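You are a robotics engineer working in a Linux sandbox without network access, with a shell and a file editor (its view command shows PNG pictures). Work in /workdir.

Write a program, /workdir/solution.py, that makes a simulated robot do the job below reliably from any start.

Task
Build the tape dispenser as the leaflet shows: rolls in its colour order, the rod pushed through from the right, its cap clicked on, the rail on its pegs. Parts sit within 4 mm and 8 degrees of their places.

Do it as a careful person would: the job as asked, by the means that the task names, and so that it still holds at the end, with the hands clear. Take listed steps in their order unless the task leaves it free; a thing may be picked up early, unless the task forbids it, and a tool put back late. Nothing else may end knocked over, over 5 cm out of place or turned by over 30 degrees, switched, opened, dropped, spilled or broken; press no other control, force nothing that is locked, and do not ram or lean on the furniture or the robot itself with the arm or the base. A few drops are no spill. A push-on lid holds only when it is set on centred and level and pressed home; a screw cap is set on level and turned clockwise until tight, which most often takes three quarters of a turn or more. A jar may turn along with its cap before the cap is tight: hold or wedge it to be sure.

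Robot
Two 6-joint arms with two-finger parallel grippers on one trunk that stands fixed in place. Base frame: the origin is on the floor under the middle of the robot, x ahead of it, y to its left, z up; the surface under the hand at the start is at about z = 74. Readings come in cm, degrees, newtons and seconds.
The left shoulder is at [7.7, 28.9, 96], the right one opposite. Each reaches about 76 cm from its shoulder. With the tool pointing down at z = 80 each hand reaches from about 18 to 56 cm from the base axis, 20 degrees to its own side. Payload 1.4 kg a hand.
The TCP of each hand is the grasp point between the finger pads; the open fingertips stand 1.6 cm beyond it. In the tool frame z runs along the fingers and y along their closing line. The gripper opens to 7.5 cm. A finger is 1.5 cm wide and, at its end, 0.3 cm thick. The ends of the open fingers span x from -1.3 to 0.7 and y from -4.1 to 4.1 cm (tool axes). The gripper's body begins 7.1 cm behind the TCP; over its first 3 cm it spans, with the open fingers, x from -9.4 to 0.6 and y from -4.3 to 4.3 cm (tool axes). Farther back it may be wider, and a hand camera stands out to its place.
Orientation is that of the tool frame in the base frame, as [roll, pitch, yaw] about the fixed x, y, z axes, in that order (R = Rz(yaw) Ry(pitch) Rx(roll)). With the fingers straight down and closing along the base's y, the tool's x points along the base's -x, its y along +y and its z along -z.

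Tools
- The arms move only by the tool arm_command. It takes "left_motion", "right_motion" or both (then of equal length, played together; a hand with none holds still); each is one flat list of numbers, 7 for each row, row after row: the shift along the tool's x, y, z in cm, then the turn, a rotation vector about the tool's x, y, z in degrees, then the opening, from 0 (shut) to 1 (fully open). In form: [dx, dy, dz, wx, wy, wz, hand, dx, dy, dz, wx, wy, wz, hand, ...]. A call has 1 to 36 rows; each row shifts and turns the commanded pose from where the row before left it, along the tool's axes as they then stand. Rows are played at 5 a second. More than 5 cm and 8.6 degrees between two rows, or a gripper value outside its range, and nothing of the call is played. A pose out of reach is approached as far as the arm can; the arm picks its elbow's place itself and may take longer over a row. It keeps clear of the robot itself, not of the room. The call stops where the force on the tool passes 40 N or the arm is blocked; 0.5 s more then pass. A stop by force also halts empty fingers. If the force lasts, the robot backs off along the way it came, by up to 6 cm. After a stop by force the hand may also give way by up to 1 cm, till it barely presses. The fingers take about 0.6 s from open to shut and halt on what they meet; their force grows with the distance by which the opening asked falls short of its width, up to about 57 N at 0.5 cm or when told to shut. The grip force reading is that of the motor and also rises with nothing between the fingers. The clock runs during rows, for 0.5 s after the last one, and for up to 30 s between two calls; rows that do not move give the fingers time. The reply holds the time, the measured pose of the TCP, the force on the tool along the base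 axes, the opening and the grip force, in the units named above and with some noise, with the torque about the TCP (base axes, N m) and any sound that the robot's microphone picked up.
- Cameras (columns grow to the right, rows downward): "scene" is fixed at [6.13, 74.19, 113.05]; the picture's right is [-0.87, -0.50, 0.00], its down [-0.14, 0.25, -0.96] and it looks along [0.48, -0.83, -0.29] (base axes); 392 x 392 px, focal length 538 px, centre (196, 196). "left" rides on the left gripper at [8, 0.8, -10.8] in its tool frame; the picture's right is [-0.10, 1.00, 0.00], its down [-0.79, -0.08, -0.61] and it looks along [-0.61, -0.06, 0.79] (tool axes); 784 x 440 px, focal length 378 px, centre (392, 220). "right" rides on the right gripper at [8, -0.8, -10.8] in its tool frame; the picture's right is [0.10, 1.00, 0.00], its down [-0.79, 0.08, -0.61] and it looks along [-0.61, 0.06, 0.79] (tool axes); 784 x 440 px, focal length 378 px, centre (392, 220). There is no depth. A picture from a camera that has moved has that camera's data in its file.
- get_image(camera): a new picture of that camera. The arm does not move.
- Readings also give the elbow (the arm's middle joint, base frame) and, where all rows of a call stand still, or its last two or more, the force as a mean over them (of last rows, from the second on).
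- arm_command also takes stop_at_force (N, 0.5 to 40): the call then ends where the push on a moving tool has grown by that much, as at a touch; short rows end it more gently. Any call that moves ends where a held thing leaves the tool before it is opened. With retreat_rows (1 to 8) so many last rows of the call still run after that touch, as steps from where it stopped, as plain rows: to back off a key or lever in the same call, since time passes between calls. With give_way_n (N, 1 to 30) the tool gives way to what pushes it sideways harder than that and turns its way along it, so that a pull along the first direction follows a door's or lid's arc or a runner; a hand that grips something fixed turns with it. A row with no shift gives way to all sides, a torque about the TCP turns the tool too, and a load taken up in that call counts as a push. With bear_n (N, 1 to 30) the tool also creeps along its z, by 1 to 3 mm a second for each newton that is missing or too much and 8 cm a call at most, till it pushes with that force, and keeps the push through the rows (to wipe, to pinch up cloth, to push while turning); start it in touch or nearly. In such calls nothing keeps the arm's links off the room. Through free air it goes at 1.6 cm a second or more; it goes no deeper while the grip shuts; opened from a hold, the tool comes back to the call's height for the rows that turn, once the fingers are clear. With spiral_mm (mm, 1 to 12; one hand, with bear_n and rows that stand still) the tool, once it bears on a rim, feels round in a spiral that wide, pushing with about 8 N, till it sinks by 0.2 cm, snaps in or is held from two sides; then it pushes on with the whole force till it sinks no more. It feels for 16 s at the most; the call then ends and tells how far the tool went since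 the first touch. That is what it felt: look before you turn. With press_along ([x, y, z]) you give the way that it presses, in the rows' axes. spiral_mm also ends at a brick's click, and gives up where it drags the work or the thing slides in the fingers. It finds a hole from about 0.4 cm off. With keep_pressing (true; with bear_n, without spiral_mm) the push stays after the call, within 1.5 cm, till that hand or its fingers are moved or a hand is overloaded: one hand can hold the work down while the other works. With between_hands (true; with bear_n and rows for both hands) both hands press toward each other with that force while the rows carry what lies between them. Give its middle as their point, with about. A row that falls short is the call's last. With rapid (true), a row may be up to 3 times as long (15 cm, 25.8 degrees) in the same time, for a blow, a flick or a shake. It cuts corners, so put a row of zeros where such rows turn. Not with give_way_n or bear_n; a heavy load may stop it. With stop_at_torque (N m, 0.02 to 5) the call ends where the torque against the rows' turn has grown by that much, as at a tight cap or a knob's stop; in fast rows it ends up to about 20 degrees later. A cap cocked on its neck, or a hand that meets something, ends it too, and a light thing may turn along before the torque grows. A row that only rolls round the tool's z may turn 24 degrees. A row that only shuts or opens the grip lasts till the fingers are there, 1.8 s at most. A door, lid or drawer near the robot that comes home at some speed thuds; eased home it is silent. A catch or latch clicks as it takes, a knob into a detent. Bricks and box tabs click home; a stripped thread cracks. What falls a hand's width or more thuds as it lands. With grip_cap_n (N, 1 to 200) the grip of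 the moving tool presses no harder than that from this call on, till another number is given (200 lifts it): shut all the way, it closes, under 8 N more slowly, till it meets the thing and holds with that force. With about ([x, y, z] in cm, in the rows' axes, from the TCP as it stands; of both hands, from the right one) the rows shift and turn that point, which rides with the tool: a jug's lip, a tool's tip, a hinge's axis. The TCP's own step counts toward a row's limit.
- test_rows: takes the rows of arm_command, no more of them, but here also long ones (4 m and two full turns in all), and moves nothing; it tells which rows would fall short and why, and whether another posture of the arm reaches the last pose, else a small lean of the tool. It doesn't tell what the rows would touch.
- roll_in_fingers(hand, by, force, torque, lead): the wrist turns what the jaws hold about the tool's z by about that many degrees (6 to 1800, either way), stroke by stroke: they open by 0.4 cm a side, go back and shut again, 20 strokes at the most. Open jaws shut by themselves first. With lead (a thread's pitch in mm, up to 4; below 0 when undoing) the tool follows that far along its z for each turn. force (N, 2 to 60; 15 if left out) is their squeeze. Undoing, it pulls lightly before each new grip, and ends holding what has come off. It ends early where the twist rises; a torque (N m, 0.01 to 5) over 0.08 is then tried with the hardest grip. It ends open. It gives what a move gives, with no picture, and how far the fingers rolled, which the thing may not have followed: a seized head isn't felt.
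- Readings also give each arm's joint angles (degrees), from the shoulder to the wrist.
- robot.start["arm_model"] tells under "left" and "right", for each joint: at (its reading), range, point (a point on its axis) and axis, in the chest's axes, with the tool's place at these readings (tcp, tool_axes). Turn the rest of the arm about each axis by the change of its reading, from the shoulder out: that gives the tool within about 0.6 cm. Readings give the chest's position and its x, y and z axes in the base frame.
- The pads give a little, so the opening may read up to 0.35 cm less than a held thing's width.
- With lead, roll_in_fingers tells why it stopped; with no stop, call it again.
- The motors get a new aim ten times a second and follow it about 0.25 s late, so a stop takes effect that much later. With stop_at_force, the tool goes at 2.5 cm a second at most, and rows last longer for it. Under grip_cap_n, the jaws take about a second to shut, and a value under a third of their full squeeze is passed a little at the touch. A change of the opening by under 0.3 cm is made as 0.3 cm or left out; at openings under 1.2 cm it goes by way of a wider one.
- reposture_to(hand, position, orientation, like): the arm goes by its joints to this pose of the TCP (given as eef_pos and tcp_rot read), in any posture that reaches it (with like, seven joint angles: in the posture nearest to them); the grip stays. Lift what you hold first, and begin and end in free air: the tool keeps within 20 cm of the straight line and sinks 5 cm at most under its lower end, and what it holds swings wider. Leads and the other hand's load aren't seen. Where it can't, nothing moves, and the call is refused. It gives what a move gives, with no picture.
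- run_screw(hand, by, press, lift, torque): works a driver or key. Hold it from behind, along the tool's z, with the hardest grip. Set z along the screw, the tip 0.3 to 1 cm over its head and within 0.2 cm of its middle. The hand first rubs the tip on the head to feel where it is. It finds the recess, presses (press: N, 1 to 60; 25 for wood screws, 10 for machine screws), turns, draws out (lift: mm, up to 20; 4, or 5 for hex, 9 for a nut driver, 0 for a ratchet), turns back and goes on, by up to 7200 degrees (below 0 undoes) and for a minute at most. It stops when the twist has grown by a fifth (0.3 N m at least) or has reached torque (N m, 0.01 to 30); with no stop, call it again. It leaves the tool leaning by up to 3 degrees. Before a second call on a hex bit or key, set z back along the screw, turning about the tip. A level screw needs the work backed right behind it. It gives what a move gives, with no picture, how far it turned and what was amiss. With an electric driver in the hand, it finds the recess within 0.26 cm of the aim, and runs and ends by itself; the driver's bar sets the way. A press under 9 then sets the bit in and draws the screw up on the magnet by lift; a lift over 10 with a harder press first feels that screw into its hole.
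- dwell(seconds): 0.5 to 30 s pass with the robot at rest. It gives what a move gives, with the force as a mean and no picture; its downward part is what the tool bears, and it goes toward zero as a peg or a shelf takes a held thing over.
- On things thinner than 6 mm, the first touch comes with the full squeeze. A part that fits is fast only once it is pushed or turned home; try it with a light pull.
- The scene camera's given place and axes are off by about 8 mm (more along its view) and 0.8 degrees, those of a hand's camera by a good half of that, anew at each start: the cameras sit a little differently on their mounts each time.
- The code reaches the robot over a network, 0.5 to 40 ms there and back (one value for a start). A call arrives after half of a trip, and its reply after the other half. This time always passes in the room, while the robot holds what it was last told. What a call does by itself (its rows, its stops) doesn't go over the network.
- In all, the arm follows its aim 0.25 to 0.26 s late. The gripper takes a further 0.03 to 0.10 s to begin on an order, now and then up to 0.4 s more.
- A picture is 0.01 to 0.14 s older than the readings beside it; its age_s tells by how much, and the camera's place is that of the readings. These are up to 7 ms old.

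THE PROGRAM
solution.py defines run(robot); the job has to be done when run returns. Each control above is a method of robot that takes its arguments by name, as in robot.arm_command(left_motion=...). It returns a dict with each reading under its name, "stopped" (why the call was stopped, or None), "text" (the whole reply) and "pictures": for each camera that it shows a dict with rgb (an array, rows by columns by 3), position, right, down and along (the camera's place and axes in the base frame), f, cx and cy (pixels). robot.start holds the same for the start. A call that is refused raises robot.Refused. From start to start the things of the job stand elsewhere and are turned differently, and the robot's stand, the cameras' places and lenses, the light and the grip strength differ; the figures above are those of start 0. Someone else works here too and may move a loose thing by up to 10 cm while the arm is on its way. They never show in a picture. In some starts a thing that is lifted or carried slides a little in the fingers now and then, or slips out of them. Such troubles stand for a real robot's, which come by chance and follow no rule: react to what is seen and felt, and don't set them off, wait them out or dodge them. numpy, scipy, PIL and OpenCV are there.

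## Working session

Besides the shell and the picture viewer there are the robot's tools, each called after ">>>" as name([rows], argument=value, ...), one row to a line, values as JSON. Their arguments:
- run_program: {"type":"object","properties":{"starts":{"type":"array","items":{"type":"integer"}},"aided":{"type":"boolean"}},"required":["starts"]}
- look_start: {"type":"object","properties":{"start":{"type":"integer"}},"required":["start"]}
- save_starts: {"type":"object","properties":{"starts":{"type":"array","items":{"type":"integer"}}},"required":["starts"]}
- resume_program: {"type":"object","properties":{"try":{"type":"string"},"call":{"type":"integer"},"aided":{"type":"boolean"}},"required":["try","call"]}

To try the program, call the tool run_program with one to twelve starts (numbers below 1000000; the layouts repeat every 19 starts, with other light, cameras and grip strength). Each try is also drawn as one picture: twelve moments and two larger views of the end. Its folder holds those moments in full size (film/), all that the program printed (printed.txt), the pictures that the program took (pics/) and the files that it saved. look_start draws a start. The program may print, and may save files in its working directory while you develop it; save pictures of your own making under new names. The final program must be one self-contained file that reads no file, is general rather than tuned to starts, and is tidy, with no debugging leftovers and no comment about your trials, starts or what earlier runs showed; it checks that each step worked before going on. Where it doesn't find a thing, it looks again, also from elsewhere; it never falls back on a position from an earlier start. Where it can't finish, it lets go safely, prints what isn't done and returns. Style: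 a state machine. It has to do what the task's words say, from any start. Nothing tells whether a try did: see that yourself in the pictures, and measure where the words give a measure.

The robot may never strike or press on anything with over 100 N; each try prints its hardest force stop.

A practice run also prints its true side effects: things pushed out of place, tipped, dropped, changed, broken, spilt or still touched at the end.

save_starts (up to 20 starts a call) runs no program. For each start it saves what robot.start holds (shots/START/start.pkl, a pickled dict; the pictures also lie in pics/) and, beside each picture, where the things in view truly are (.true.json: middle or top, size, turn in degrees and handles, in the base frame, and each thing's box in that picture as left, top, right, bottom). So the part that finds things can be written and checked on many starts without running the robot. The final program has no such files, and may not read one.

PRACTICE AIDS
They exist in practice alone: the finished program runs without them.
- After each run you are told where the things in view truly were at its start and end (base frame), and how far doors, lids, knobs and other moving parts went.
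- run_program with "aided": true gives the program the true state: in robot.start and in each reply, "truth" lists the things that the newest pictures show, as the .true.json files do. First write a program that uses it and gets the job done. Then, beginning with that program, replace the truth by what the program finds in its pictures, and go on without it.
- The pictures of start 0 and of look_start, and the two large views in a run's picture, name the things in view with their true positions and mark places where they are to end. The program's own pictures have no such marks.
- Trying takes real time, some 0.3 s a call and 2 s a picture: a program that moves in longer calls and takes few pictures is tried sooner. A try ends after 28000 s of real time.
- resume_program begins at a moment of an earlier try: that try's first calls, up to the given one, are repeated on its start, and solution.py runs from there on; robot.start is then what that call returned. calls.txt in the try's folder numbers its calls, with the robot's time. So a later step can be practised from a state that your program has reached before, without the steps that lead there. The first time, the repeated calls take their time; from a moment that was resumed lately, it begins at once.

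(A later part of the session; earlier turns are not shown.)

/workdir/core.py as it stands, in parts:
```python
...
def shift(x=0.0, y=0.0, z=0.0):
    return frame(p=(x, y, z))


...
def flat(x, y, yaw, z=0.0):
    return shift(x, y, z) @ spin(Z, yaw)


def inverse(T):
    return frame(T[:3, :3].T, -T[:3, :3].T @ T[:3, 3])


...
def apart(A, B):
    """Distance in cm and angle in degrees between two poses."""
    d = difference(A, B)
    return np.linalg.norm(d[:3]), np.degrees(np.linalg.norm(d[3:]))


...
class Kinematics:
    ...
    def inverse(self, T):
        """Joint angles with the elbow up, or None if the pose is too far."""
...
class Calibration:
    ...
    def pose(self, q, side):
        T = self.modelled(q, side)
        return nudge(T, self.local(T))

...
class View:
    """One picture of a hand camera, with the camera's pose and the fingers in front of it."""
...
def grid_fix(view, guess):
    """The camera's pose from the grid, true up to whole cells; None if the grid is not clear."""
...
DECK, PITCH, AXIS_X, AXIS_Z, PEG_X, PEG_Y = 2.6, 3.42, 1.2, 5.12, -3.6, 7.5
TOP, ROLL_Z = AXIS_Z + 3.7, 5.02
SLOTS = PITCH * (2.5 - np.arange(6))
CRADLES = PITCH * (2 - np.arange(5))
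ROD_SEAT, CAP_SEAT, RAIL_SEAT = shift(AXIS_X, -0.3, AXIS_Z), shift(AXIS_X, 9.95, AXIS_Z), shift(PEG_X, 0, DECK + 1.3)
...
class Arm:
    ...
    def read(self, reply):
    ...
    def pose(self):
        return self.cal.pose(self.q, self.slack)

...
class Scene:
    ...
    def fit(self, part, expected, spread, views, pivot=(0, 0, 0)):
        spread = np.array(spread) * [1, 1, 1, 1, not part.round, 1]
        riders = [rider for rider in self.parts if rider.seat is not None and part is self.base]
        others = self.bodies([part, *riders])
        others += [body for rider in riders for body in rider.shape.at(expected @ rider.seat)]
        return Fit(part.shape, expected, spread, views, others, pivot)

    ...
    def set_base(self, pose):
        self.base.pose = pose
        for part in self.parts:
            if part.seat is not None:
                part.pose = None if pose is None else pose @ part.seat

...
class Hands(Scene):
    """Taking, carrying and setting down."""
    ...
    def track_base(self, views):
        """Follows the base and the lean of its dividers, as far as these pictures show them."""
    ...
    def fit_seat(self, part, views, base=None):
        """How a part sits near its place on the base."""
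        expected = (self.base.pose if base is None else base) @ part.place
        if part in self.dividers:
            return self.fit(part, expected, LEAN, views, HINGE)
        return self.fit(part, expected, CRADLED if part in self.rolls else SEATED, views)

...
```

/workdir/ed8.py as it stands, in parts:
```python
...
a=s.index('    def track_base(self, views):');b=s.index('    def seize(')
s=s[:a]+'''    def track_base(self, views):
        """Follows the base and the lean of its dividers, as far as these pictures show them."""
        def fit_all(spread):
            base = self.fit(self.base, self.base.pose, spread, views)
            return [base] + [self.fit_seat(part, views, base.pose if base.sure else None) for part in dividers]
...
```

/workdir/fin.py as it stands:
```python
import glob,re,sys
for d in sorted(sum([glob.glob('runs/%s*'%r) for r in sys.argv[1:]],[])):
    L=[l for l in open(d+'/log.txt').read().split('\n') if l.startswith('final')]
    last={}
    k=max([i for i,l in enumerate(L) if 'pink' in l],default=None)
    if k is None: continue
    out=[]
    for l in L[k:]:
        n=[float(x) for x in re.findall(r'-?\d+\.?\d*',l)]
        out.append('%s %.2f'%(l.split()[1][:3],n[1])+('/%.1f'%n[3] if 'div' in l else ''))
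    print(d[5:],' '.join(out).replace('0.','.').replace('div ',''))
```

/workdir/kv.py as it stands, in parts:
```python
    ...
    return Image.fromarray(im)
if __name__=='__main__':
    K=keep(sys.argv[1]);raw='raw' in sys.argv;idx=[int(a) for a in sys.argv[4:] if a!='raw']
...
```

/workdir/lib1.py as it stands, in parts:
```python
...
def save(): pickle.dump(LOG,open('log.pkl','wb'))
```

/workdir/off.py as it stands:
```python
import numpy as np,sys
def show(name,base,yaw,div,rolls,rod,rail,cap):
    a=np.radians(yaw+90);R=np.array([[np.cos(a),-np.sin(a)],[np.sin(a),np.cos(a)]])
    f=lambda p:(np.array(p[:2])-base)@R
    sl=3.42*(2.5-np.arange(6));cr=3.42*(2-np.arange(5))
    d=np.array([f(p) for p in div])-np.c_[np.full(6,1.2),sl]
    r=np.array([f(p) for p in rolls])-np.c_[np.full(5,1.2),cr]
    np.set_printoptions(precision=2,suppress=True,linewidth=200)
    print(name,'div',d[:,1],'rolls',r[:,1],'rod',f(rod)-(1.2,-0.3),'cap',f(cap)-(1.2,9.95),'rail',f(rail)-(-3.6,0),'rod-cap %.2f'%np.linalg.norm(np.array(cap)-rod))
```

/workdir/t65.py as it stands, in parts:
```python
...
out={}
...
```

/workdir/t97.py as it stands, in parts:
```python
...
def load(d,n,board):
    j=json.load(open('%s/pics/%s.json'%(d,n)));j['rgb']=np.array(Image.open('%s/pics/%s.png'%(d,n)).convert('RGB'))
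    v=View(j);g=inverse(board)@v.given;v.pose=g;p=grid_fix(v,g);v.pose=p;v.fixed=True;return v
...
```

```bash
cd /workdir && python3 fin.py 077 078 082 086; cat o87.py | tail -3 >/dev/null; python3 o87.py | cut -c1-110
```

```text
077_start238 pin .11 yel .23 gre .26 blu .21 pur .20 rod -.04 cap -.10 .03/-.1 .02/.1 -.04/1.0 .01/-.1 .01/-.1 .07/-1.1 rai .02
077_start263 pin -.19 yel .03 gre .22 blu .13 pur .25 rod .03 cap -.03 .03/-.4 .01/-.1 .02/-.2 .02/-.1 -.01/.3 .05/-.8 rai .05
077_start274 pin .14 yel .29 gre .16 blu .25 pur .23 rod -.01 cap -.08 .03/-.4 .03/-.4 -.01/.1 .05/-.3 .04/-.4 .01/-.1 rai .04
077_start281 pin .15 yel .11 gre .20 blu .20 pur .20 rod -.04 cap -.08 .00/-.2 .01/-.1 .02/-.1 -.01/.3 .03/-.2 -.01/.1 rai .02
077_start285 pin .13 yel -.06 gre .24 blu .22 pur .25 rod .02 cap -.10 .01/-.1 .01/-.1 .04/-.6 .04/-.4 .02/-.0 .04/-.6 rai .08
077_start309 pin .01 yel .21 gre .25 blu .22 pur .26 rod -.06 cap -.13 .03/-.3 .04/-.6 -.05/.9 .04/-.5 .04/-.6 .03/-.2 rai .03
077_start314 pin .00 yel .29 gre .29 blu .08 pur .09 rod -.00 cap -.04 .02/-.2 .04/-.4 .03/-.1 .01/.3 .05/-.6 .04/-.4 rai .06
077_start333 pin .03 yel .18 gre .17 blu .21 pur .22 rod -.10 cap -.18 -.01/.1 -.06/.6 .02/-.1 -.04/.4 .02/-.1 .01/-.1 rai -.02
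077_start334 pin -.12 yel .22 gre .14 blu .20 pur .15 rod -.00 cap -.11 .05/-.8 .00/-.1 .01/-.1 -.04/.4 -.02/.2 .01/-.2 rai .01
077_start90 pin -.13 yel -.03 gre .16 blu .20 pur .21 rod .02 cap -.08 .02/-.0 .01/-.2 -.02/.0 .01/.1 -.02/.1 -.02/.1 rai .06
078_start100 pin .10 yel .21 gre .25 blu .16 pur .20 rod -.04 cap -.18 -.01/.2 .01/-.2 .01/-.1 -.06/.5 .07/-1.1 -.04/.5 rai .01
078_start101 pin -.27 yel -.06 gre .21 blu .20 pur .23 rod -.08 cap -.17 .00/.1 .01/-.1 -.07/.8 -.11/1.8 .04/-.8 -.00/.1 rai -.02
078_start102 pin .12 yel .17 gre .18 blu .22 pur .19 rod -.02 cap -.13 .07/-1.1 .05/-.7 -.02/-.0 .02/-.2 -.00/.1 -.04/.4 rai .03
078_start103 pin .02 yel .24 gre .16 blu .19 pur .20 rod .02 cap -.08 .00/-.1 -.01/-.0 -.02/.0 -.02/-.0 .00/.1 .00/-.1 rai -.04
078_start104 pin .03 yel .25 gre .19 blu .15 pur .21 rod -.10 cap -.19 -.01/.2 .01/-.1 -.06/.6 .01/.1 -.02/.2 .01/-.1 rai -.07
078_start105 pin .09 yel .21 gre .16 blu .11 pur .18 rod .10 cap -.00 -.02/.2 -.02/.4 .01/-.0 -.01/.2 -.03/.5 .02/.1 rai .01
078_start106 pin -.20 yel .27 gre .18 blu .18 pur .19 rod .03 cap -.06 .03/-.4 -.00/.0 -.01/.2 -.02/.3 -.01/.0 .06/-1.1 rai .01
078_start107 pin -.22 yel .27 gre .04 blu .13 pur .16 rod .01 cap -.11 .00/.0 .01/-.0 -.00/.1 -.02/-.0 -.00/.3 -.03/.1 rai -.03
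078_start108 pin -.25 yel -.01 gre .23 blu .19 pur .10 rod -.06 cap -.16 -.02/-.3 .02/-.1 -.03/.2 -.00/.1 .02/-.4 -.06/.6 rai -.04
078_start109 pin .09 yel .10 gre .22 blu .20 pur .22 rod -.05 cap -.16 -.05/.5 -.00/.1 -.04/.3 .08/-1.4 .02/-.2 -.02/.4 rai -.04
078_start111 pin -.06 yel .27 gre .17 blu .23 pur .23 rod -.03 cap -.12 -.05/1.2 .04/-.6 .01/.0 .02/-.3 .02/-.3 .04/-.2 rai .07
082_start112 pin .01 yel .05 gre .10 blu .11 pur .04 rod .13 cap -.03 -.02/.3 .02/-.2 .01/-.1 -.02/-.1 .00/.0 -.01/.1 rai -.03
082_start113 pin .12 yel .23 gre .25 blu .20 pur .23 rod .00 cap -.13 .02/-.2 .03/-.1 -.01/.1 -.02/.1 .02/-.1 .00/.1 rai .01
082_start114 pin .09 yel .26 gre .11 blu .20 pur .05 rod -.01 cap -.09 .03/-.3 .04/-.6 -.03/.7 .02/-.2 .01/-.1 .03/-.2 rai -.00
082_start116 pin .11 yel .03 gre .23 blu .17 pur .20 rod -.03 cap -.14 -.04/.1 -.00/.1 .02/-.3 -.03/.2 -.01/.2 .01/-.0 rai -.03
082_start117 pin -.19 yel .20 gre .25 blu .25 pur .23 rod .16 cap .11 .05/-.4 .04/-.5 .04/-.5 .03/-.3 .04/-.5 -.00/.1 rai .01
082_start118 pin -.09 yel -.05 gre .24 blu .13 pur .25 rod .13 cap .01 .03/-.3 -.00/-.1 .01/-.1 .05/-.1 .02/-.1 .00/.1 rai .00
082_start119 pin -.26 yel .04 gre .18 blu .17 pur .24 rod .06 cap -.23 .02/-.2 .00/.3 .02/-.2 -.08/.9 -.08/.8 -.04/.3 rai .04
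082_start120 pin -.04 yel .13 gre .26 blu .23 pur .24 rod -.05 cap -.10 .03/-.3 .03/-.3 -.01/.2 .03/-.2 .03/-.2 .06/-.7 rai .02
082_start121 pin -.14 yel .23 gre .20 blu .18 pur .19 rod .01 cap -.14 .00/-.1 .02/.0 -.04/.3 -.02/.2 -.00/.1 .02/-.2 rai .03
082_start122 pin -.00 yel .09 gre .20 blu .16 pur .18 rod -.09 cap -.19 .01/-.1 -.00/.1 -.07/.6 -.02/.2 .02/-.4 .00/-.0 rai -.03
082_start123 pin -.15 yel .09 gre .29 blu .24 pur .23 rod .18 cap .15 .03/-.5 .03/-.3 .05/-.3 .07/-.9 .04/-.6 -.01/.7 rai .14
086_start124 pin .10 yel .08 gre .19 blu -.06 pur -.01 rod .10 cap -.20 .04/-1.1 .06/-.7 -.06/.5 .01/-.1 -.06/.3 .21/-3.5 rai -.05
086_start125 pin .00 yel .21 gre .19 blu .19 pur .18 rod -.05 cap -.18 -.06/.7 .01/-.1 .02/-.1 -.02/.2 .01/-.1 .03/.1 rai -.01
086_start126 pin -.22 yel -.20 gre .14 blu .15 pur .17 rod -.05 cap -.10 -.04/.3 -.01/.1 .02/-.4 -.03/.3 -.01/.5 -.01/.1 rai .09
086_start127 pin .15 yel .13 gre .23 blu .20 pur .23 rod -.01 cap -.07 .01/.1 .02/-.3 .03/.0 .04/-.1 -.00/.0 .01/-.1 rai -.01
086_start128 pin -.18 yel .11 gre .17 blu .16 pur .21 rod -.12 cap -.15 -.02/.0 -.11/1.7 -.01/.1 -.01/.2 .02/-.2 .01/-.1 rai -.02
086_start129 pin .12 yel .27 gre .21 blu .22 pur .13 rod -.07 cap -.12 -.02/.3 .01/-.1 .02/-.1 .02/-.3 .03/-.4 -.00/.1 rai .01
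086_start130 pin .03 yel .23 gre .19 blu .10 pur .05 rod -.07 cap -.19 .02/-.4 -.07/.9 -.00/.1 -.01/-.0 -.02/.3 -.01/.1 rai -.05
086_start131 pin .06 yel .08 gre .22 blu .19 pur .21 rod -.00 cap -.07 .01/-.0 .02/-.1 -.02/.0 .00/-.1 -.02/.3 .01/-.0 rai -.05
086_start132 pin .07 yel .25 gre .17 blu .21 pur .19 rod -.05 cap -.17 -.04/.4 -.00/.1 -.00/-.0 -.03/.3 .01/-.1 -.01/.2 rai -.06
086_start133 pin -.26 yel .06 gre .20 blu .22 pur .19 rod .10 cap -.05 .01/.1 .01/-.0 -.01/-.1 -.07/1.0 -.00/-.1 .01/-.2 rai .00
086_start134 pin -.04 yel .21 gre .17 blu .12 pur .15 rod -.01 cap -.13 -.03/.1 -.01/.1 -.01/.2 .00/.1 -.02/.2 -.01/-.0 rai -.04
086_start135 pin -.15 yel .12 gre .11 blu .18 pur .19 rod -.10 cap -.17 -.05/.5 -.01/.3 -.02/-.3 .01/-.1 .01/-.2 .00/.1 rai -.05
136 div [-0.01 -0.    0.01  0.01  0.02  0.03] rolls [0.09 0.2  0.2  0.21 0.23] rod [ 0.14 -0.08] cap [ 0.15 -0
137 div [-0.14 -0.04 -0.02 -0.01 -0.    0.01] rolls [-0.24  0.07  0.18  0.2   0.21] rod [ 0.12 -0.01] cap [ 0.
138 div [ 0.05 -0.03  0.08  0.09  0.11  0.12] rolls [-0.24  0.07  0.28  0.2   0.31] rod [0.12 0.09] cap [0.1  
139 div [-0.02  0.1   0.11  0.11  0.02  0.03] rolls [-0.01  0.2   0.2   0.31  0.23] rod [ 0.14 -0.08] cap [ 0.
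140 div [-0.04 -0.03 -0.02 -0.01  0.11  0.11] rolls [0.06 0.18 0.18 0.19 0.3 ] rod [ 0.13 -0.11] cap [ 0.22 -0
141 div [-0.07 -0.06 -0.04 -0.02 -0.01  0.1 ] rolls [-0.17  0.15  0.17  0.18  0.2 ] rod [ 0.12 -0.13] cap [ 0.
142 div [-0.04 -0.03 -0.02 -0.01  0.01  0.12] rolls [-0.24 -0.02  0.19  0.2   0.21] rod [0.12 0.09] cap [0.2  
143 div [-0.14 -0.02 -0.02 -0.01  0.11  0.01] rolls [-0.03  0.18  0.18  0.2   0.3 ] rod [ 0.13 -0.11] cap [ 0.
144 div [ 0.07  0.09 -0.    0.    0.21  0.12] rolls [0.18 0.1  0.2  0.21 0.22] rod [0.02 0.11] cap [-0.07  0.0
145 div [-0.14 -0.03  0.08 -0.01 -0.    0.11] rolls [-0.04  0.17  0.18  0.09  0.2 ] rod [ 0.04 -0.21] cap [ 0.
146 div [-0.15 -0.04 -0.02  0.1   0.01  0.02] rolls [-0.04  0.18  0.18  0.2   0.21] rod [ 0.03 -0.12] cap [-0.
147 div [-0.14 -0.03 -0.02 -0.01  0.01  0.01] rolls [0.06 0.07 0.18 0.19 0.21] rod [ 0.14 -0.21] cap [ 0.22 -0
```

```bash
cd /workdir && ls runs/096_start157/pics | tail -24; tail -50 runs/096_start157/calls.txt | awk '{printf "%s:%s:%s ", $1,$2,$4}'; echo; ls runs/096_start149/pics | tail -24
```

```text
611_right.json
611_right.png
612_left.json
612_left.png
618_right.json
618_right.png
619_left.json
619_left.png
622_right.json
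622_right.png
623_left.json
623_left.png
626_right.json
626_right.png
627_left.json
627_left.png
639_right.json
639_right.png
640_left.json
640_left.png
643_left.json
643_left.png
646_right.json
646_right.png
549:970.7:arm_command 550:974.1:arm_command 551:974.1:get_image 552:978.6:arm_command 553:978.6:get_image 554:983.4:arm_command 555:983.4:get_image 556:988.2:arm_command 557:988.2:get_image 558:993.6:arm_command 559:993.6:get_image 560:996.1:arm_command 561:1004.0:arm_command 562:1007.2:arm_command 563:1007.2:get_image 564:1007.3:get_image 565:1010.2:arm_command 566:1012.5:arm_command 567:1014.9:arm_command 568:1017.2:arm_command 569:1019.6:arm_command 570:1019.6:get_image 571:1019.8:get_image 572:1022.5:arm_command 573:1024.8:arm_command 574:1024.8:get_image 575:1025.0:get_image 576:1027.7:arm_command 577:1030.0:arm_command 578:1030.0:get_image 579:1030.2:get_image 580:1032.4:arm_command 581:1033.5:arm_command 582:1034.6:arm_command 583:1035.7:arm_command 584:1036.8:arm_command 585:1038.0:arm_command 586:1039.1:arm_command 587:1039.8:arm_command 588:1041.0:arm_command 589:1042.9:arm_command 590:1042.9:get_image 591:1043.1:get_image 592:1050.3:arm_command 593:1054.8:arm_command 594:1054.8:get_image 595:1060.0:arm_command 596:1066.0:arm_command 597:1066.0:get_image 598:1072.3:arm_command 
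618_left.json
618_left.png
626_left.json
626_left.png
628_left.json
628_left.png
636_left.json
636_left.png
639_left.json
639_left.png
647_left.json
647_left.png
648_right.json
648_right.png
655_left.json
655_left.png
656_right.json
656_right.png
667_left.json
667_left.png
668_right.json
668_right.png
671_left.json
671_left.png
```

```bash
cd /workdir && cat > t98.py <<'EOF'
from kv import *
import json,os
np.set_printoptions(precision=2,suppress=True,linewidth=200)
def built(B):
    S=Hands(R);S.base.pose=B
    for p,y in zip(S.dividers,SLOTS): p.place=p.seat=shift(AXIS_X,y,AXIS_Z)
    for p,y in zip(S.rolls,CRADLES): p.place=p.seat=shift(AXIS_X,y,ROLL_Z)
    for p,T in((S.rod,ROD_SEAT),(S.cap,CAP_SEAT),(S.rail,RAIL_SEAT)): p.place=p.seat=T
    S.set_base(B);S.base.spread=(.7,.7,0,0,0,4);return S
d='runs/096_start157'
ims=[Image.open('%s/pics/%s.png'%(d,n)).convert('RGB') for n in('643_left','646_right')]
W=Image.new('RGB',(784,880));[W.paste(im,(0,440*i)) for i,im in enumerate(ims)];W.save('v/a.png')
EOF
python3 t98.py; cat src/c_view* | sed -n 1,257p
```

```text
# ---------------------------------------------------------------- pictures

GRID = 2.0
BOARD = np.array([17.0, 43.0])
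MAT_COLOUR = np.array([101.0, 120.0, 158.0])


def ground(points):
    """The level of the board, or of the table round it, under these points."""
    return -0.8 * (np.abs(points[..., :2]) > BOARD + 0.5).any(-1)


def sample(image, uv):
    """Bilinear samples at pixel coordinates; zero outside the picture."""
    points = (uv.reshape(-1, 2) - 0.5).clip(-9999, 9999).astype(np.float32)
    padded = np.zeros((-(-max(len(points), 1) // 1000) * 1000, 2), np.float32)
    padded[:len(points)] = points
    out = cv2.remap(image, padded.reshape(-1, 1000, 2), None, cv2.INTER_LINEAR, borderValue=0)
    channels = image.shape[2:]
    return out.reshape((-1,) + channels)[:len(points)].reshape(uv.shape[:-1] + channels).astype(np.float32)


def ramp(value, low, high):
    return np.clip((value - low) / (high - low), 0, 1)


def square(size):
    return np.ones((size, size), np.uint8)


def band(value, low, high, soft):
    return ramp(value, low - soft, low + soft) * (1 - ramp(value, high - soft, high + soft))


def mat_gain(raw, otherwise):
    """The factors that give the mat about its standard colour, or those given if too little of it shows."""
    small = cv2.GaussianBlur(raw.astype(np.float32), (0, 0), 2)[::4, ::4].reshape(-1, 3) + 1
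    r, g, b = small.T
    mat = (b > 1.18 * r) & (b > 1.08 * g) & (g > 0.97 * r) & (g < 1.5 * r) & (b > 20)
    if mat.any():
        blueness = np.log(b / r)
        mat &= (blueness > 0.63 * np.percentile(blueness[mat], 75)) & (b > 0.5 * np.percentile(b[mat], 85))
    if mat.sum() < 300:
        return otherwise
    gain = (MAT_COLOUR + 1) / np.median(small[mat], axis=0)
    return np.float32(gain[1] * (gain / gain[1]) ** 0.6)


class Shades:
    """The colours of a picture, scaled by a gain."""

    def __init__(self, raw, gain):
        self.raw = raw.astype(np.float32)
        r, g, b = cv2.split(np.log(cv2.GaussianBlur(self.raw * gain, (0, 0), 1.0) + 8))
        self.warm, self.tint, self.light = r - b, r + b - 2 * g, g - float(np.log(MAT_COLOUR[1] + 8))
        self.hue, self.chroma = np.degrees(np.arctan2(self.tint, self.warm)), np.hypot(self.tint, self.warm)

    def hued(self, low, high, chroma):
        half = (high - low) / 2
        outside = ramp(np.abs(wrap(self.hue - low - half)), half - 3, half + 3)
        return (1 - outside) * ramp(self.chroma, 0.8 * chroma, 1.2 * chroma)


COLOURS = {
    "mat": lambda s: s.hued(143, 179, 0.24) * (1 - ramp(s.chroma, 0.6, 0.7)) * ramp(s.light, -1.3, -1.0),
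    "white": lambda s: band(s.warm, -0.17, 0.24, 0.05) * band(s.tint, -0.17, 0.14, 0.04) * ramp(s.light, -0.6, -0.3),
    "steel": lambda s: band(s.warm, -0.2, 0.4, 0.05) * band(s.tint, -0.17, 0.14, 0.04) * ramp(s.light, -0.6, -0.3),
    "wood": lambda s: np.max([s.hued(-22, 20, 0.25), 0.4 * s.hued(-42, 0, 0.25),   # a roll throws its colour on it
                              s.hued(-50, 20, 0.13) * ramp(s.raw[..., 0], 240, 250)], axis=0),
    "table": lambda s: ramp(s.warm, -0.1, 0.1),
    "glare": lambda s: np.maximum(ramp(s.light, 0.3, 0.5) * (1 - ramp(s.chroma, 0.15, 0.3)),
                                  ramp(s.raw[..., 1], 238, 250)),
    "dark": lambda s: band(s.warm, -0.33, 0.33, 0.05) * (1 - ramp(s.light, 0.0, 0.25)),
    "red": lambda s: np.maximum(s.hued(26, 56, 0.42), 0.45 * s.hued(50, 70, 0.55)),    # in shade, red is like pink
    "pink": lambda s: np.maximum(s.hued(56, 93, 0.17), 0.45 * s.hued(40, 62, 0.55)),   # over wood, pink is like red
    "purple": lambda s: s.hued(95, 136, 0.24),
    "blue": lambda s: np.maximum(s.hued(180, 228, 0.2), s.hued(162, 200, 0.62)),
    "green": lambda s: s.hued(234, 292, 0.22),
    "yellow": lambda s: s.hued(298, 338, 0.2),
}


class View:
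    """One picture of a hand camera, with the camera's pose and the fingers in front of it."""

    def __init__(self, picture, gain=1.0):
        self.raw = np.ascontiguousarray(np.asarray(picture["rgb"])[..., :3], np.uint8)
        self.f, self.centre = picture["f"], np.array([picture["cx"], picture["cy"]])
        self.size = np.array(self.raw.shape[1::-1])
        self.given = frame(square_up(np.array([picture[k] for k in ("right", "down", "along")]).T), picture["position"])
        self.pose, self.fixed, self.fingers, self.tool = None, False, [], None
        self.gain, self.uncovered = mat_gain(self.raw, gain), None
        shades = Shades(self.raw, self.gain)
        self.maps = {colour: (255 * rule(shades) + 0.5).astype(np.uint8) for colour, rule in COLOURS.items()}

    def stand(self, tool, mount, width):
        """Sets the pose of the hand that took the picture."""
        self.tool, self.pose = tool, tool @ mount
        self.fingers = finger_solids(tool, width) + [(PALM, tool)]

    def map(self, colour):
        """How much each pixel looks like that material, from 0 to 1."""
        return self.maps[colour].astype(np.float32) / 255

    def likeness(self, colour, uv):
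        """The same, at these pixel coordinates."""
        return sample(self.maps[colour], uv) / 255

    def rays(self, uv):
        return np.c_[(uv - self.centre) / self.f, np.ones(len(uv))]

    def project(self, points, pose=None):
        local = apply(inverse(self.pose if pose is None else pose), points)
        return self.centre + self.f * local[..., :2] / np.maximum(local[..., 2:], 0.5)

    def inside(self, uv, border=2):
        return ((uv > border) & (uv < self.size - border)).all(-1)

    def onto(self, uv, z, pose=None):
        """Where the sight lines of these pixels meet the level z."""
        pose = self.pose if pose is None else pose
        rays = self.rays(uv) @ pose[:3, :3].T
        return pose[:3, 3] + rays * ((z - pose[2, 3]) / np.minimum(rays[:, 2], -1e-3))[:, None]

    def clear(self):
        """The pixels that the hands do not cover."""
        if self.uncovered is None:
            mask = np.ones(self.raw.shape[:2], np.uint8)
            for solid, T in self.fingers:
                points = apply(T, solid.points)
                if apply(inverse(self.pose), points)[:, 2].max() > 2:
                    cv2.fillConvexPoly(mask, cv2.convexHull(self.project(points).clip(-9999, 9999).astype(np.int32)), 0)
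            self.uncovered = cv2.erode(mask, square(11))
        return self.uncovered

    def hidden(self, points, others=(), margin=0.12, fingers=True):
        """Which points lie behind the fingers or behind one of the (solid, pose) pairs."""
        eye, out = self.pose[:3, 3], np.zeros(len(points), bool)
        rays = points - eye
        rays = rays / np.linalg.norm(rays, axis=1, keepdims=True)
        for solid, T in itertools.chain(self.fingers if fingers else (), others):
            middle = apply(T, solid.centre) - eye
            close = middle @ middle - np.maximum(rays @ middle, 0) ** 2 < (solid.radius + 3 * abs(margin)) ** 2
            if close.any():
                back = inverse(T)
                out[close] |= solid.blocks(apply(back, eye), apply(back, points[close]), margin)
        return out


def grid_points(view):
    """Sub-pixel points on the mat's thin bright lines, with the lines' normals."""
    mat = cv2.morphologyEx((view.map("mat") > 0.5).astype(np.uint8), cv2.MORPH_CLOSE, square(3))
    mat = cv2.erode(mat, square(7), borderValue=0) > 0
    if mat.sum() < 2000:
        return np.zeros((0, 2)), np.zeros((0, 2))
    grey = cv2.GaussianBlur(np.log(view.raw[..., :2].sum(2, np.float32) + 30), (0, 0), 1.1)
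    gx, gy = (cv2.Sobel(grey, cv2.CV_32F, i, 1 - i) / 8 for i in (1, 0))
    xx, xy, yy = (cv2.Sobel(grey, cv2.CV_32F, i, 2 - i) / 4 for i in (2, 1, 0))
    angle = np.arctan2(cv2.GaussianBlur(2 * gx * gy, (0, 0), 3), cv2.GaussianBlur(gx * gx - gy * gy, (0, 0), 3)) / 2
    nx, ny = np.cos(angle), np.sin(angle)
    crest = -(xx * nx * nx + 2 * xy * nx * ny + yy * ny * ny)
    offset = (gx * nx + gy * ny) / np.maximum(crest, 1e-6)
    on = mat & (crest > max(2.6 * np.median(np.abs((xx - yy)[mat])), 0.002)) & (np.abs(offset) < 0.6)
    rows, columns = np.nonzero(on)
    normals = np.c_[nx[on], ny[on]]
    return np.c_[columns, rows] + 0.5 + normals * offset[on][:, None], normals


def grid_fix(view, guess):
    """The camera's pose from the grid, true up to whole cells; None if the grid is not clear."""
    uv, normals = grid_points(view)
    if len(uv) < 200:
        return None
    R, t, rays = guess[:3, :3], guess[:3, 3], view.rays(uv)
    planes = np.cross(rays, np.c_[-normals[:, 1], normals[:, 0], np.zeros(len(uv))])
    planes /= np.linalg.norm(planes, axis=1, keepdims=True)
    for scale in (0.2, 0.15, 0.1, 0.07, 0.05):
        turned = planes @ R.T
        along = np.abs(turned[:, :2]).argmin(1)
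        error, J = turned[np.arange(len(uv)), along], np.cross(turned, EYE[along])[:, 2]
        weighted = J / (1 + (error / scale) ** 2) ** 2
        R = turn(-Z * (weighted @ error) / (weighted @ J + 0.3)) @ R
    keep = (np.abs(error) < 0.17) & (rays @ R[2] < -0.3 * np.linalg.norm(rays, axis=1))
    rays, across = rays[keep], 1 - along[keep]
    if min((across == 0).sum(), (across == 1).sum()) < 50:
        return None
    index = np.arange(len(rays))
    few = np.concatenate([index[across == k][::max(1, (across == k).sum() // 350)] for k in (0, 1)])
    heights = t[2] + np.arange(-2.5, 2.51, 0.1)

    def regularity(rotation):
        d = rays[few] @ rotation.T
        waves = np.exp(-2j * np.pi / GRID * heights[:, None] * d[np.arange(len(few)), across[few]] / d[:, 2])
        sums = np.array([waves[:, across[few] == k].mean(1) for k in (0, 1)])
        i = np.abs(sums).sum(0).argmax()
        return np.abs(sums[:, i]).sum(), rotation, heights[i], -np.angle(sums[:, i]) * GRID / 2 / np.pi

    def most_regular(rotations):
        return max(map(regularity, rotations), key=lambda result: result[0])

    for tilts in ((0,), np.arange(-4, 5) * 0.026):
        best = most_regular(turn([a, b, 0]) @ R for a in tilts for b in tilts)
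        for step in (0.02, 0.01, 0.005):
            for _ in range(4):
                tried = most_regular(turn(s * step * a) @ best[1] for a in EYE for s in (1, -1))
                if tried[0] <= best[0]:
                    break
                best = tried
        if best[0] > 1.7:
            break
    _, R, height, phase = best
    t = np.r_[phase + GRID * np.round((t[:2] - phase) / GRID), height]
    for scale in (5, 4, 3, 2, 1.5, 1, 0.7, 0.5, 0.5):
        d = rays @ R.T
        on_line = t - d * (t[2] / d[:, 2])[:, None]
        on_line[index, across] = np.round(on_line[index, across] / GRID) * GRID
        direction = EYE[1 - across]
        planes = np.cross(on_line - t, direction)
        pixels = view.f / np.linalg.norm((planes @ R)[:, :2], axis=1)
        error = (planes * d).sum(1) * pixels
        J = np.c_[-np.cross(direction, d), np.cross(d, planes)] * pixels[:, None]
        weighted = J.T / (1 + (error / scale) ** 2) ** 2
        information = weighted @ J + np.diag([1, 1, 1, 100, 100, 100])
        step = -np.linalg.solve(information, weighted @ error)
        t, R = t + step[:3], turn(step[3:]) @ R
    good = np.abs(error) < 1
    clear = min(good[across == k].mean() for k in (0, 1)) > 0.6
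    if not clear or np.sqrt(np.diag(np.linalg.inv(information))[:3].max()) > 0.1:
        return None
    return frame(R, t)


def edge_cells(view, pose):
    """By how many cells the pose is off along x and along y, where a rim of the board shows it."""
    mat = cv2.morphologyEx(view.map("mat"), cv2.MORPH_CLOSE, square(3)) * view.clear()
    table = view.map("table") * view.clear()
    _, labels, stats, _ = cv2.connectedComponentsWithStats((cv2.erode(mat, square(7)) > 0.5).astype(np.uint8))
    u, v = np.meshgrid(np.arange(4, view.size[0], 8), np.arange(4, view.size[1], 8))
    solid = (labels[v, u] > 0) & (stats[labels[v, u], 4] > 2500)
    seen = view.onto(np.c_[u[solid], v[solid]], 0, pose)
    seen = seen[np.linalg.norm(seen - pose[:3, 3], axis=1) < 3 * pose[2, 3]]
    cells = [None, None]
    for k in (0, 1) if len(seen) > 50 else ():
        best = 8.0
        run = np.arange(seen[:, 1 - k].min(), seen[:, 1 - k].max(), 0.5)
        for sign in (1, -1):
            outer = np.sort(sign * seen[:, k])[-4]
            for rim in 1 + GRID * (np.floor((outer - 1) / GRID) + np.arange(3)):
                points = np.zeros((3, len(run), 3))
                points[..., 1 - k], points[..., k] = run, sign * (rim + np.array([[-0.45], [0.45], [1.5]]))
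                uv = view.project(points, pose)
                length = 0.5 * (sample(mat, uv[0]) * (1 - sample(mat, uv[1])) * sample(table, uv[2]) > 0.5).sum()
                if length > best:
                    best, cells[k] = length, int(round(sign * (BOARD[k] - rim) / GRID))
    return cells
```

View /workdir/v/a.png

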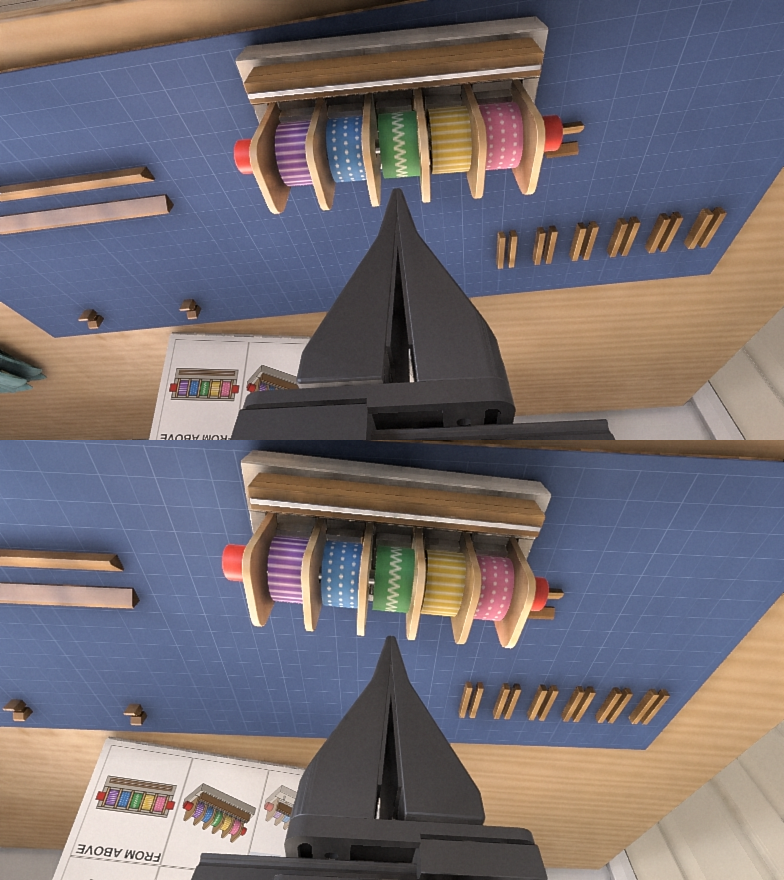

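```bash
cd /workdir && cat src/d_fit*; sed -n 1,60p src/f_arm*
```

```text
# ---------------------------------------------------------------- fitting outlines

def along_path(points, spacing):
    """Evenly spaced points of a polyline, with its direction at each."""
    points = np.asarray(points, float)
    steps = np.diff(points, axis=0)
    lengths = np.maximum(np.linalg.norm(steps, axis=1), 1e-9)
    ends = np.cumsum(lengths)
    count = max(int(ends[-1] / spacing), 1)
    at = (np.arange(count) + 0.5) * ends[-1] / count
    i = np.searchsorted(ends, at)
    directions = steps[i] / lengths[i, None]
    return points[i + 1] - directions * (ends[i] - at)[:, None], directions


def closed(points):
    return np.vstack([points, points[:1]])


class Shape:
    """A rigid part: convex bodies, and borders of its faces that show as edges.

    A border is a polyline and its face's normal; the face lies to the left of it. The colour
    is one for all, or one for each outlined body.
    """

    def __init__(self, colour, bodies, outlined=(), borders=(), spacing=0.3):
        self.colours, self.spacing = (colour,) if isinstance(colour, str) else colour, spacing
        self.solids = [Solid(points) for points in bodies]
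        self.outlined = [self.solids[i] for i in outlined]
        self.points = np.vstack([solid.points for solid in self.solids])
        self.borders = np.zeros((0, 4, 3))
        for path, normal in borders:
            points, directions = along_path(path, spacing)
            normals = np.tile(np.asarray(normal, float), (len(points), 1))
            rows = np.stack([points, directions, np.cross(normals, directions), normals], 1)
            self.borders = np.vstack([self.borders, rows])

    def at(self, pose):
        return [(solid, pose) for solid in self.solids]

    def edges(self, view, pose, others):
        """Visible edge points in the part's frame, their outward picture normals and their body (-1 on borders)."""
        eye = apply(inverse(pose), view.pose[:3, 3])
        sight = eye - self.borders[:, 0]
        facing = (sight * self.borders[:, 3]).sum(1) > 0.15 * np.linalg.norm(sight, axis=1)
        rows = [self.borders[facing, :3]]
        for solid in self.outlined:
            corners = view.project(apply(pose, solid.points)).astype(np.float32)
            hull = cv2.convexHull(corners, returnPoints=False).ravel()
            points, directions = along_path(closed(solid.points[hull]), self.spacing)
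            rows.append(np.stack([points, directions, solid.centre - points], 1))
        points, directions, inward = np.vstack(rows).transpose(1, 0, 2)
        body = np.repeat(np.arange(len(rows)) - 1, [len(row) for row in rows])
        uv, ahead, within = (view.project(apply(pose, points + 0.01 * d)) for d in (0, directions, inward))
        normals = (ahead - uv)[:, ::-1] * [1, -1]
        normals /= np.maximum(np.linalg.norm(normals, axis=1, keepdims=True), 1e-9)
        normals *= -np.sign(((within - uv) * normals).sum(1, keepdims=True))
        keep = view.inside(uv, 6) & (apply(inverse(view.pose) @ pose, points)[:, 2] > 2)
        if "steel" in self.colours:   # its underside mirrors the mat
            keep &= (body != self.colours.index("steel")) | (points * (1, 0, 1) @ pose[2, :3] > -0.2)
        if keep.any():
            world = apply(pose, points[keep])
            keep[keep] = ~view.hidden(world, others) & ~view.hidden(world, self.at(pose), -0.03, fingers=False)
        return points[keep], normals[keep], body[keep]


def edge_candidates(view, colours, uv, normals, body, reach):
    """Offsets along the normals at which the picture has an edge of that material, and their scores."""
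    t = np.arange(-reach - 4, reach + 5)
    line = uv[:, None] + t[:, None] * normals[:, None]
    beside = 1.2 * normals[:, None, ::-1] * [1, -1]
    rgb = sum(sample(view.raw, line + k * beside) for k in (-1, 0, 1)) * view.gain / 3
    material = np.choose(body.clip(0, len(colours) - 1)[:, None], [view.likeness(c, line) for c in colours])
    material = np.maximum(material, 0.6 * view.likeness("glare", line))

    def moved(values, *offsets):
        return sum(values[:, 4 + k:len(t) - 4 + k] for k in offsets) / len(offsets)

    slope = np.zeros(rgb.shape[:2])
    slope[:, 1:-1] = np.linalg.norm(rgb[:, 2:] - rgb[:, :-2], axis=2)
    before, here, after = (moved(slope, k) for k in (-1, 0, 1))
    step = np.linalg.norm(moved(rgb, 2, 3) - moved(rgb, -2, -3), axis=2)
    contrast = np.minimum(2 * here, step) / (moved(rgb, 0).mean(2) + 40)
    score = contrast ** 2 / (contrast ** 2 + 0.2 ** 2) * (0.15 + 0.85 * moved(material, -3, -4))
    score *= 1 - 0.5 * (body >= 0)[:, None] * moved(material, 3, 4)
    score *= (here >= before) & (here > after) & view.inside(line[:, 4:-4], 5)
    bend = np.maximum(2 * here - before - after, 1e-6).clip(np.abs(after - before))
    return t[4:-4] + 0.5 * (after - before) / bend, score


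class Fit:
    """The pose at which a shape's edges match the pictures best, near an expected pose.

    The spread holds the expected error along (cm) and about (degrees) the shape's own axes through the pivot.
    Of the `count` edge points in sight, `support` is the share that the pictures bear out.
    """

    def __init__(self, shape, expected, spread, views, others=(), pivot=(0, 0, 0)):
        self.shape, self.views, self.others, self.pivot = shape, views, others, np.array(pivot, float)
        self.scale = np.r_[spread[:3], np.radians(spread[3:])]
        self.pose, self.state = expected, np.zeros(6)
        self.support, self.count = 0.0, 0
        if self.measure(None):
            self.guess()
            self.refine((3, 2))
        if self.measure(6):
            self.refine((2, 1.3, 1))
        if self.measure(4):
            self.refine((1, 0.8, 0.8))
            self.count, self.support = len(self.J), float((self.matches(1.2)[1] > 0.2).mean())

    @property
    def sure(self):
        return self.count > 25 and self.support > 0.6

    @property
    def evidence(self):
        return self.count * (self.support - 0.5)

    def measure(self, reach):
        found = []
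        for view in self.views:
            points, normals, body = self.shape.edges(view, self.pose, self.others)
            if len(points):
                T = inverse(view.pose) @ self.pose
                local = apply(T, points)
                pull = np.c_[normals, -(normals * local[:, :2]).sum(1) / local[:, 2]]
                pull = pull * view.f / local[:, 2:] @ T[:3, :3]
                J = np.c_[pull, np.cross(points - self.pivot, pull)] * self.scale
                found.append((view, view.project(apply(self.pose, points)), normals, body, J))
        if sum(len(f[1]) for f in found) < 8:
            return False
        self.J, self.step = np.vstack([f[4] for f in found]), np.zeros(6)
        self.reach = reach or int(np.clip(2.5 * np.percentile(np.linalg.norm(self.J, axis=1), 80), 6, 45))
        candidates = [edge_candidates(f[0], self.shape.colours, *f[1:4], self.reach) for f in found]
        self.offsets, self.scores = (np.vstack(c) for c in zip(*candidates))
        return True

    def guess(self):
        """Random search over the whole spread, narrowing round the best matches."""
        random, few = np.random.default_rng(0), slice(None, None, 1 + len(self.J) // 250)
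        J, scores, rows = self.J[few], self.scores[few], np.arange(len(self.J[few]))
        best, width = np.zeros((1, 6)), 1.2
        for blur in (self.reach / 7, self.reach / 12, self.reach / 20, 0):
            blur = max(blur, 1.2)
            shifts = np.arange(-int(2.5 * blur), int(2.5 * blur) + 1)
            padded = np.pad(scores, ((0, 0), (len(shifts), len(shifts))))
            profile = np.max([np.roll(padded, k, 1) * np.exp(-0.5 * (k / blur) ** 2) for k in shifts], axis=0)
            parents = best[random.integers(len(best), size=1500)]
            tried = np.vstack([best, parents + width * random.normal(size=parents.shape)])
            tried *= self.scale > 0
            columns = np.rint(tried @ J.T + self.reach + len(shifts)).astype(int).clip(0, profile.shape[1] - 1)
            merit = profile[rows, columns].mean(1) - 0.006 * (tried ** 2).sum(1)
            best, width = tried[np.argsort(-merit)[:12]], width / 2.5
        self.step = best[0]

    def matches(self, width):
        misses = self.offsets - (self.J @ self.step)[:, None]
        value = self.scores * np.exp(-0.5 * (misses / width) ** 2)
        rows, best = np.arange(len(value)), value.argmax(1)
        return self.offsets[rows, best], value[rows, best]

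    def refine(self, widths):
        for width in widths:
            targets, weights = self.matches(width)
            weighted = self.J.T * weights * 0.5
            self.step = np.linalg.solve(weighted @ self.J + np.eye(6), weighted @ targets - self.state)
        move = self.step * self.scale
        self.pose = self.pose @ frame(turn(move[3:]), move[:3] + self.pivot) @ shift(*-self.pivot)
        self.state = self.state + self.step


# ---------------------------------------------------------------- one arm

FRICTION = np.array([0.23, 0.65, 0.56, 0.35, 0.43, 0.45])   # degrees by which each joint trails its aim
STIFFNESS = np.array([80.0, 80, 80, 11, 10, 10])            # N m per radian
FLEX = 0.022                                                 # cm for each newton that the motors do not see
HELD_UP = 6.0                                                # degrees of lag that no load explains
PLAY = 0.15
BOARD_GUESS = (36.0, 0.0, 74.8)


def tool_axes(yaw=0.0, pitch=0.0, roll=0.0):
    """Fingers down with the camera on the near side, then leaned forward, sideways and turned."""
    return spin(Z, yaw) @ spin(X, roll) @ spin(Y, 180 - pitch)


def eased(count):
    return (1 - np.cos(np.pi * np.arange(1, count + 1) / count)) / 2


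class Lag:
    """By how many degrees each joint trails its aim: a bias from loads, and friction against its motion."""

    SCATTER = np.array([0.05] * 3 + [0.0027] * 3)   # of the tool, from one stop to the next

    def __init__(self):
        self.bias, self.friction = np.zeros(6), FRICTION.copy()
        self.cov = np.diag(np.repeat([0.5, 0.12], 6)) ** 2

    def at(self, lead):
        return self.bias + self.friction * lead

    def lead(self, lag):
        return np.clip((lag - self.bias) / self.friction, -1, 1)

    def doubt(self, bias, friction=0.0):
        self.cov = self.cov + np.diag(np.repeat([bias, friction], 6)) ** 2

    def learn(self, lead, lag, jacobian):
        """Takes in the lag of the joints that were sliding when a move ended."""
        spread = np.linalg.pinv(jacobian) * self.SCATTER
        scatter, sliding = spread @ spread.T, np.abs(lead) == 1
        self.cov[:6, :6] += 0.2 * scatter
        H = np.c_[np.eye(6), np.diag(lead)][sliding]
        noise = (scatter + 0.002 * np.eye(6))[sliding][:, sliding]
        gain = self.cov @ H.T @ np.linalg.inv(H @ self.cov @ H.T + noise)
        step = gain @ (lag - self.at(lead))[sliding]
        self.bias = self.bias + step[:6]
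        self.friction = np.clip(self.friction + step[6:], 0.3 * FRICTION, 2.5 * FRICTION)
        self.cov = self.cov - gain @ H @ self.cov


def send(paths, **options):
    """Plays joint aims and openings on one arm or both; tells why the motion was cut short, if it was."""
    arms = list(paths)
    for first in range(0, len(paths[arms[0]]), 36):
        pieces = {arm: path[first:first + 36] for arm, path in paths.items()}
        reply = arms[0].robot.arm_command(**{arm.hand + "_motion": arm.rows(pieces[arm]) for arm in arms}, **options)
        for arm in arms:
            arm.aim, arm.opening = pieces[arm][-1]
            arm.read(reply)
```

```bash
cd /workdir && cat > t98.py <<'EOF'
from kv import *
import json,os,re
np.set_printoptions(precision=2,suppress=True,linewidth=200)
def built(B):
    S=Hands(R);S.base.pose=B
    for p,y in zip(S.dividers,SLOTS): p.place=p.seat=shift(AXIS_X,y,AXIS_Z)
    for p,y in zip(S.rolls,CRADLES): p.place=p.seat=shift(AXIS_X,y,ROLL_Z)
    for p,T in((S.rod,ROD_SEAT),(S.cap,CAP_SEAT),(S.rail,RAIL_SEAT)): p.place=p.seat=T
    S.set_base(B);S.base.spread=(.7,.7,0,0,0,4);return S
BASES={int(m[0]):(float(m[1]),float(m[2]),float(m[3])) for m in re.findall(r'show\((\d+),\(([-\d.]+),([-\d.]+)\),([-\d]+)',open('o96.py').read()+open('o87.py').read())}
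def load(d,n,base):
    """view in a frame whose origin is near the base; the board's yaw is taken as 0"""
    j=json.load(open('%s/pics/%s.json'%(d,n)));j['rgb']=np.array(Image.open('%s/pics/%s.png'%(d,n)).convert('RGB'))
    v=View(j);g=inverse(flat(base[0],base[1],0,74.88))@v.given;v.pose=g;p=grid_fix(v,g)
    if p is None: return None
    v.pose=p;v.fixed=True
    best=None
    for x,y in itertools.product(np.arange(-3,3.1,1),np.arange(-3,3.1,1)):
        B=flat(x,y,base[2]+90);S=built(B);f=S.fit(S.base,B,(.4,.4,0,0,0,1),[v])
        e=f.evidence+sum(S.fit_seat(p,[v],f.pose).evidence for p in S.dividers) if f.support>.5 else -99
        if best is None or e>best[0]: best=e,f.pose
    return v,best[1]
def report(d,n,base):
    r=load(d,n,base)
    if r is None: print(n,'no grid');return
    v,B=r;S=built(B);S.track_base([v]);out=[]
    for p in S.rolls+[S.rod,S.cap,S.rail]:
        f=S.fit_seat(p,[v]);e=(inverse(S.base.pose@p.place)@f.pose)
        out.append('%s(%.2f %.2f %.2f a%.0f s%.2f n%d)'%(p.name[:3],*e[:3,3],apart(np.eye(4),e)[1],f.support,f.count))
    print(d[-3:],n,*out,flush=True)
    return v,S
if __name__=='__main__':
    for s in sys.argv[1:]:
        d=glob.glob('runs/0[89][67]_start%s'%s)[-1]
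        names=sorted(f[:-4] for f in os.listdir(d+'/pics') if f.endswith('png') and 'scene' not in f)
        for n in names[-2:] if s in('157','147') else names[-1:]: report(d,n,BASES[int(s)])
EOF
nproc; time python3 t98.py 157 149 153 158
```

```text
2
157 643_left pin(-0.02 -0.06 0.04 a0 s1.00 n52) yel(-0.07 0.22 0.06 a1 s1.00 n41) gre(-0.02 0.19 0.03 a0 s0.96 n56) blu(0.01 0.20 0.01 a0 s0.96 n53) pur(-0.02 0.21 -0.02 a0 s0.20 n49) rod(-0.07 -0.15 -0.02 a1 s1.00 n25) cap(0.05 -0.12 0.00 a0 s1.00 n49) rai(0.00 0.10 0.12 a1 s0.99 n140)
157 646_right pin(-0.02 -0.06 0.02 a0 s0.96 n51) yel(-0.07 0.09 0.06 a0 s0.96 n56) gre(-0.04 0.16 0.06 a1 s0.98 n56) blu(0.02 0.20 0.02 a0 s0.91 n54) pur(-0.03 0.21 -0.03 a0 s0.38 n52) rod(-0.06 -0.14 -0.02 a1 s0.93 n27) cap(0.04 -0.11 0.00 a0 s1.00 n46) rai(-0.01 0.07 0.10 a1 s0.97 n102)
149 671_left pin(-0.03 -0.27 0.00 a0 s1.00 n52) yel(-0.04 -0.07 0.02 a0 s0.72 n43) gre(-0.04 0.22 -0.00 a0 s1.00 n56) blu(-0.02 0.19 -0.02 a0 s0.89 n54) pur(-0.02 0.20 0.01 a0 s1.00 n49) rod(0.00 -0.07 0.01 a0 s0.92 n24) cap(0.10 -0.15 0.04 a0 s1.00 n50) rai(-0.02 -0.07 0.09 a1 s0.99 n106)
153 631_left pin(-0.02 -0.24 0.01 a0 s1.00 n51) yel(0.02 0.03 0.02 a0 s1.00 n57) gre(0.02 0.17 0.01 a0 s0.98 n57) blu(0.04 0.16 -0.01 a0 s0.93 n55) pur(-0.01 0.20 0.01 a0 s1.00 n51) rod(0.04 -0.02 0.02 a1 s1.00 n24) cap(0.12 -0.14 0.05 a0 s1.00 n50) rai(0.00 -0.06 0.07 a1 s0.96 n100)
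158 629_left pin(-0.00 -0.25 -0.01 a0 s1.00 n52) yel(0.08 0.16 -0.02 a1 s0.98 n48) gre(-0.01 0.19 -0.01 a0 s0.96 n57) blu(0.02 0.20 0.00 a0 s0.98 n53) pur(0.01 0.18 -0.02 a0 s0.90 n49) rod(0.00 -0.02 -0.00 a0 s1.00 n23) cap(0.11 -0.08 0.05 a0 s1.00 n51) rai(0.00 -0.01 0.10 a1 s0.96 n113)
real	0m19.152s
user	0m36.623s
sys	0m0.117s
```

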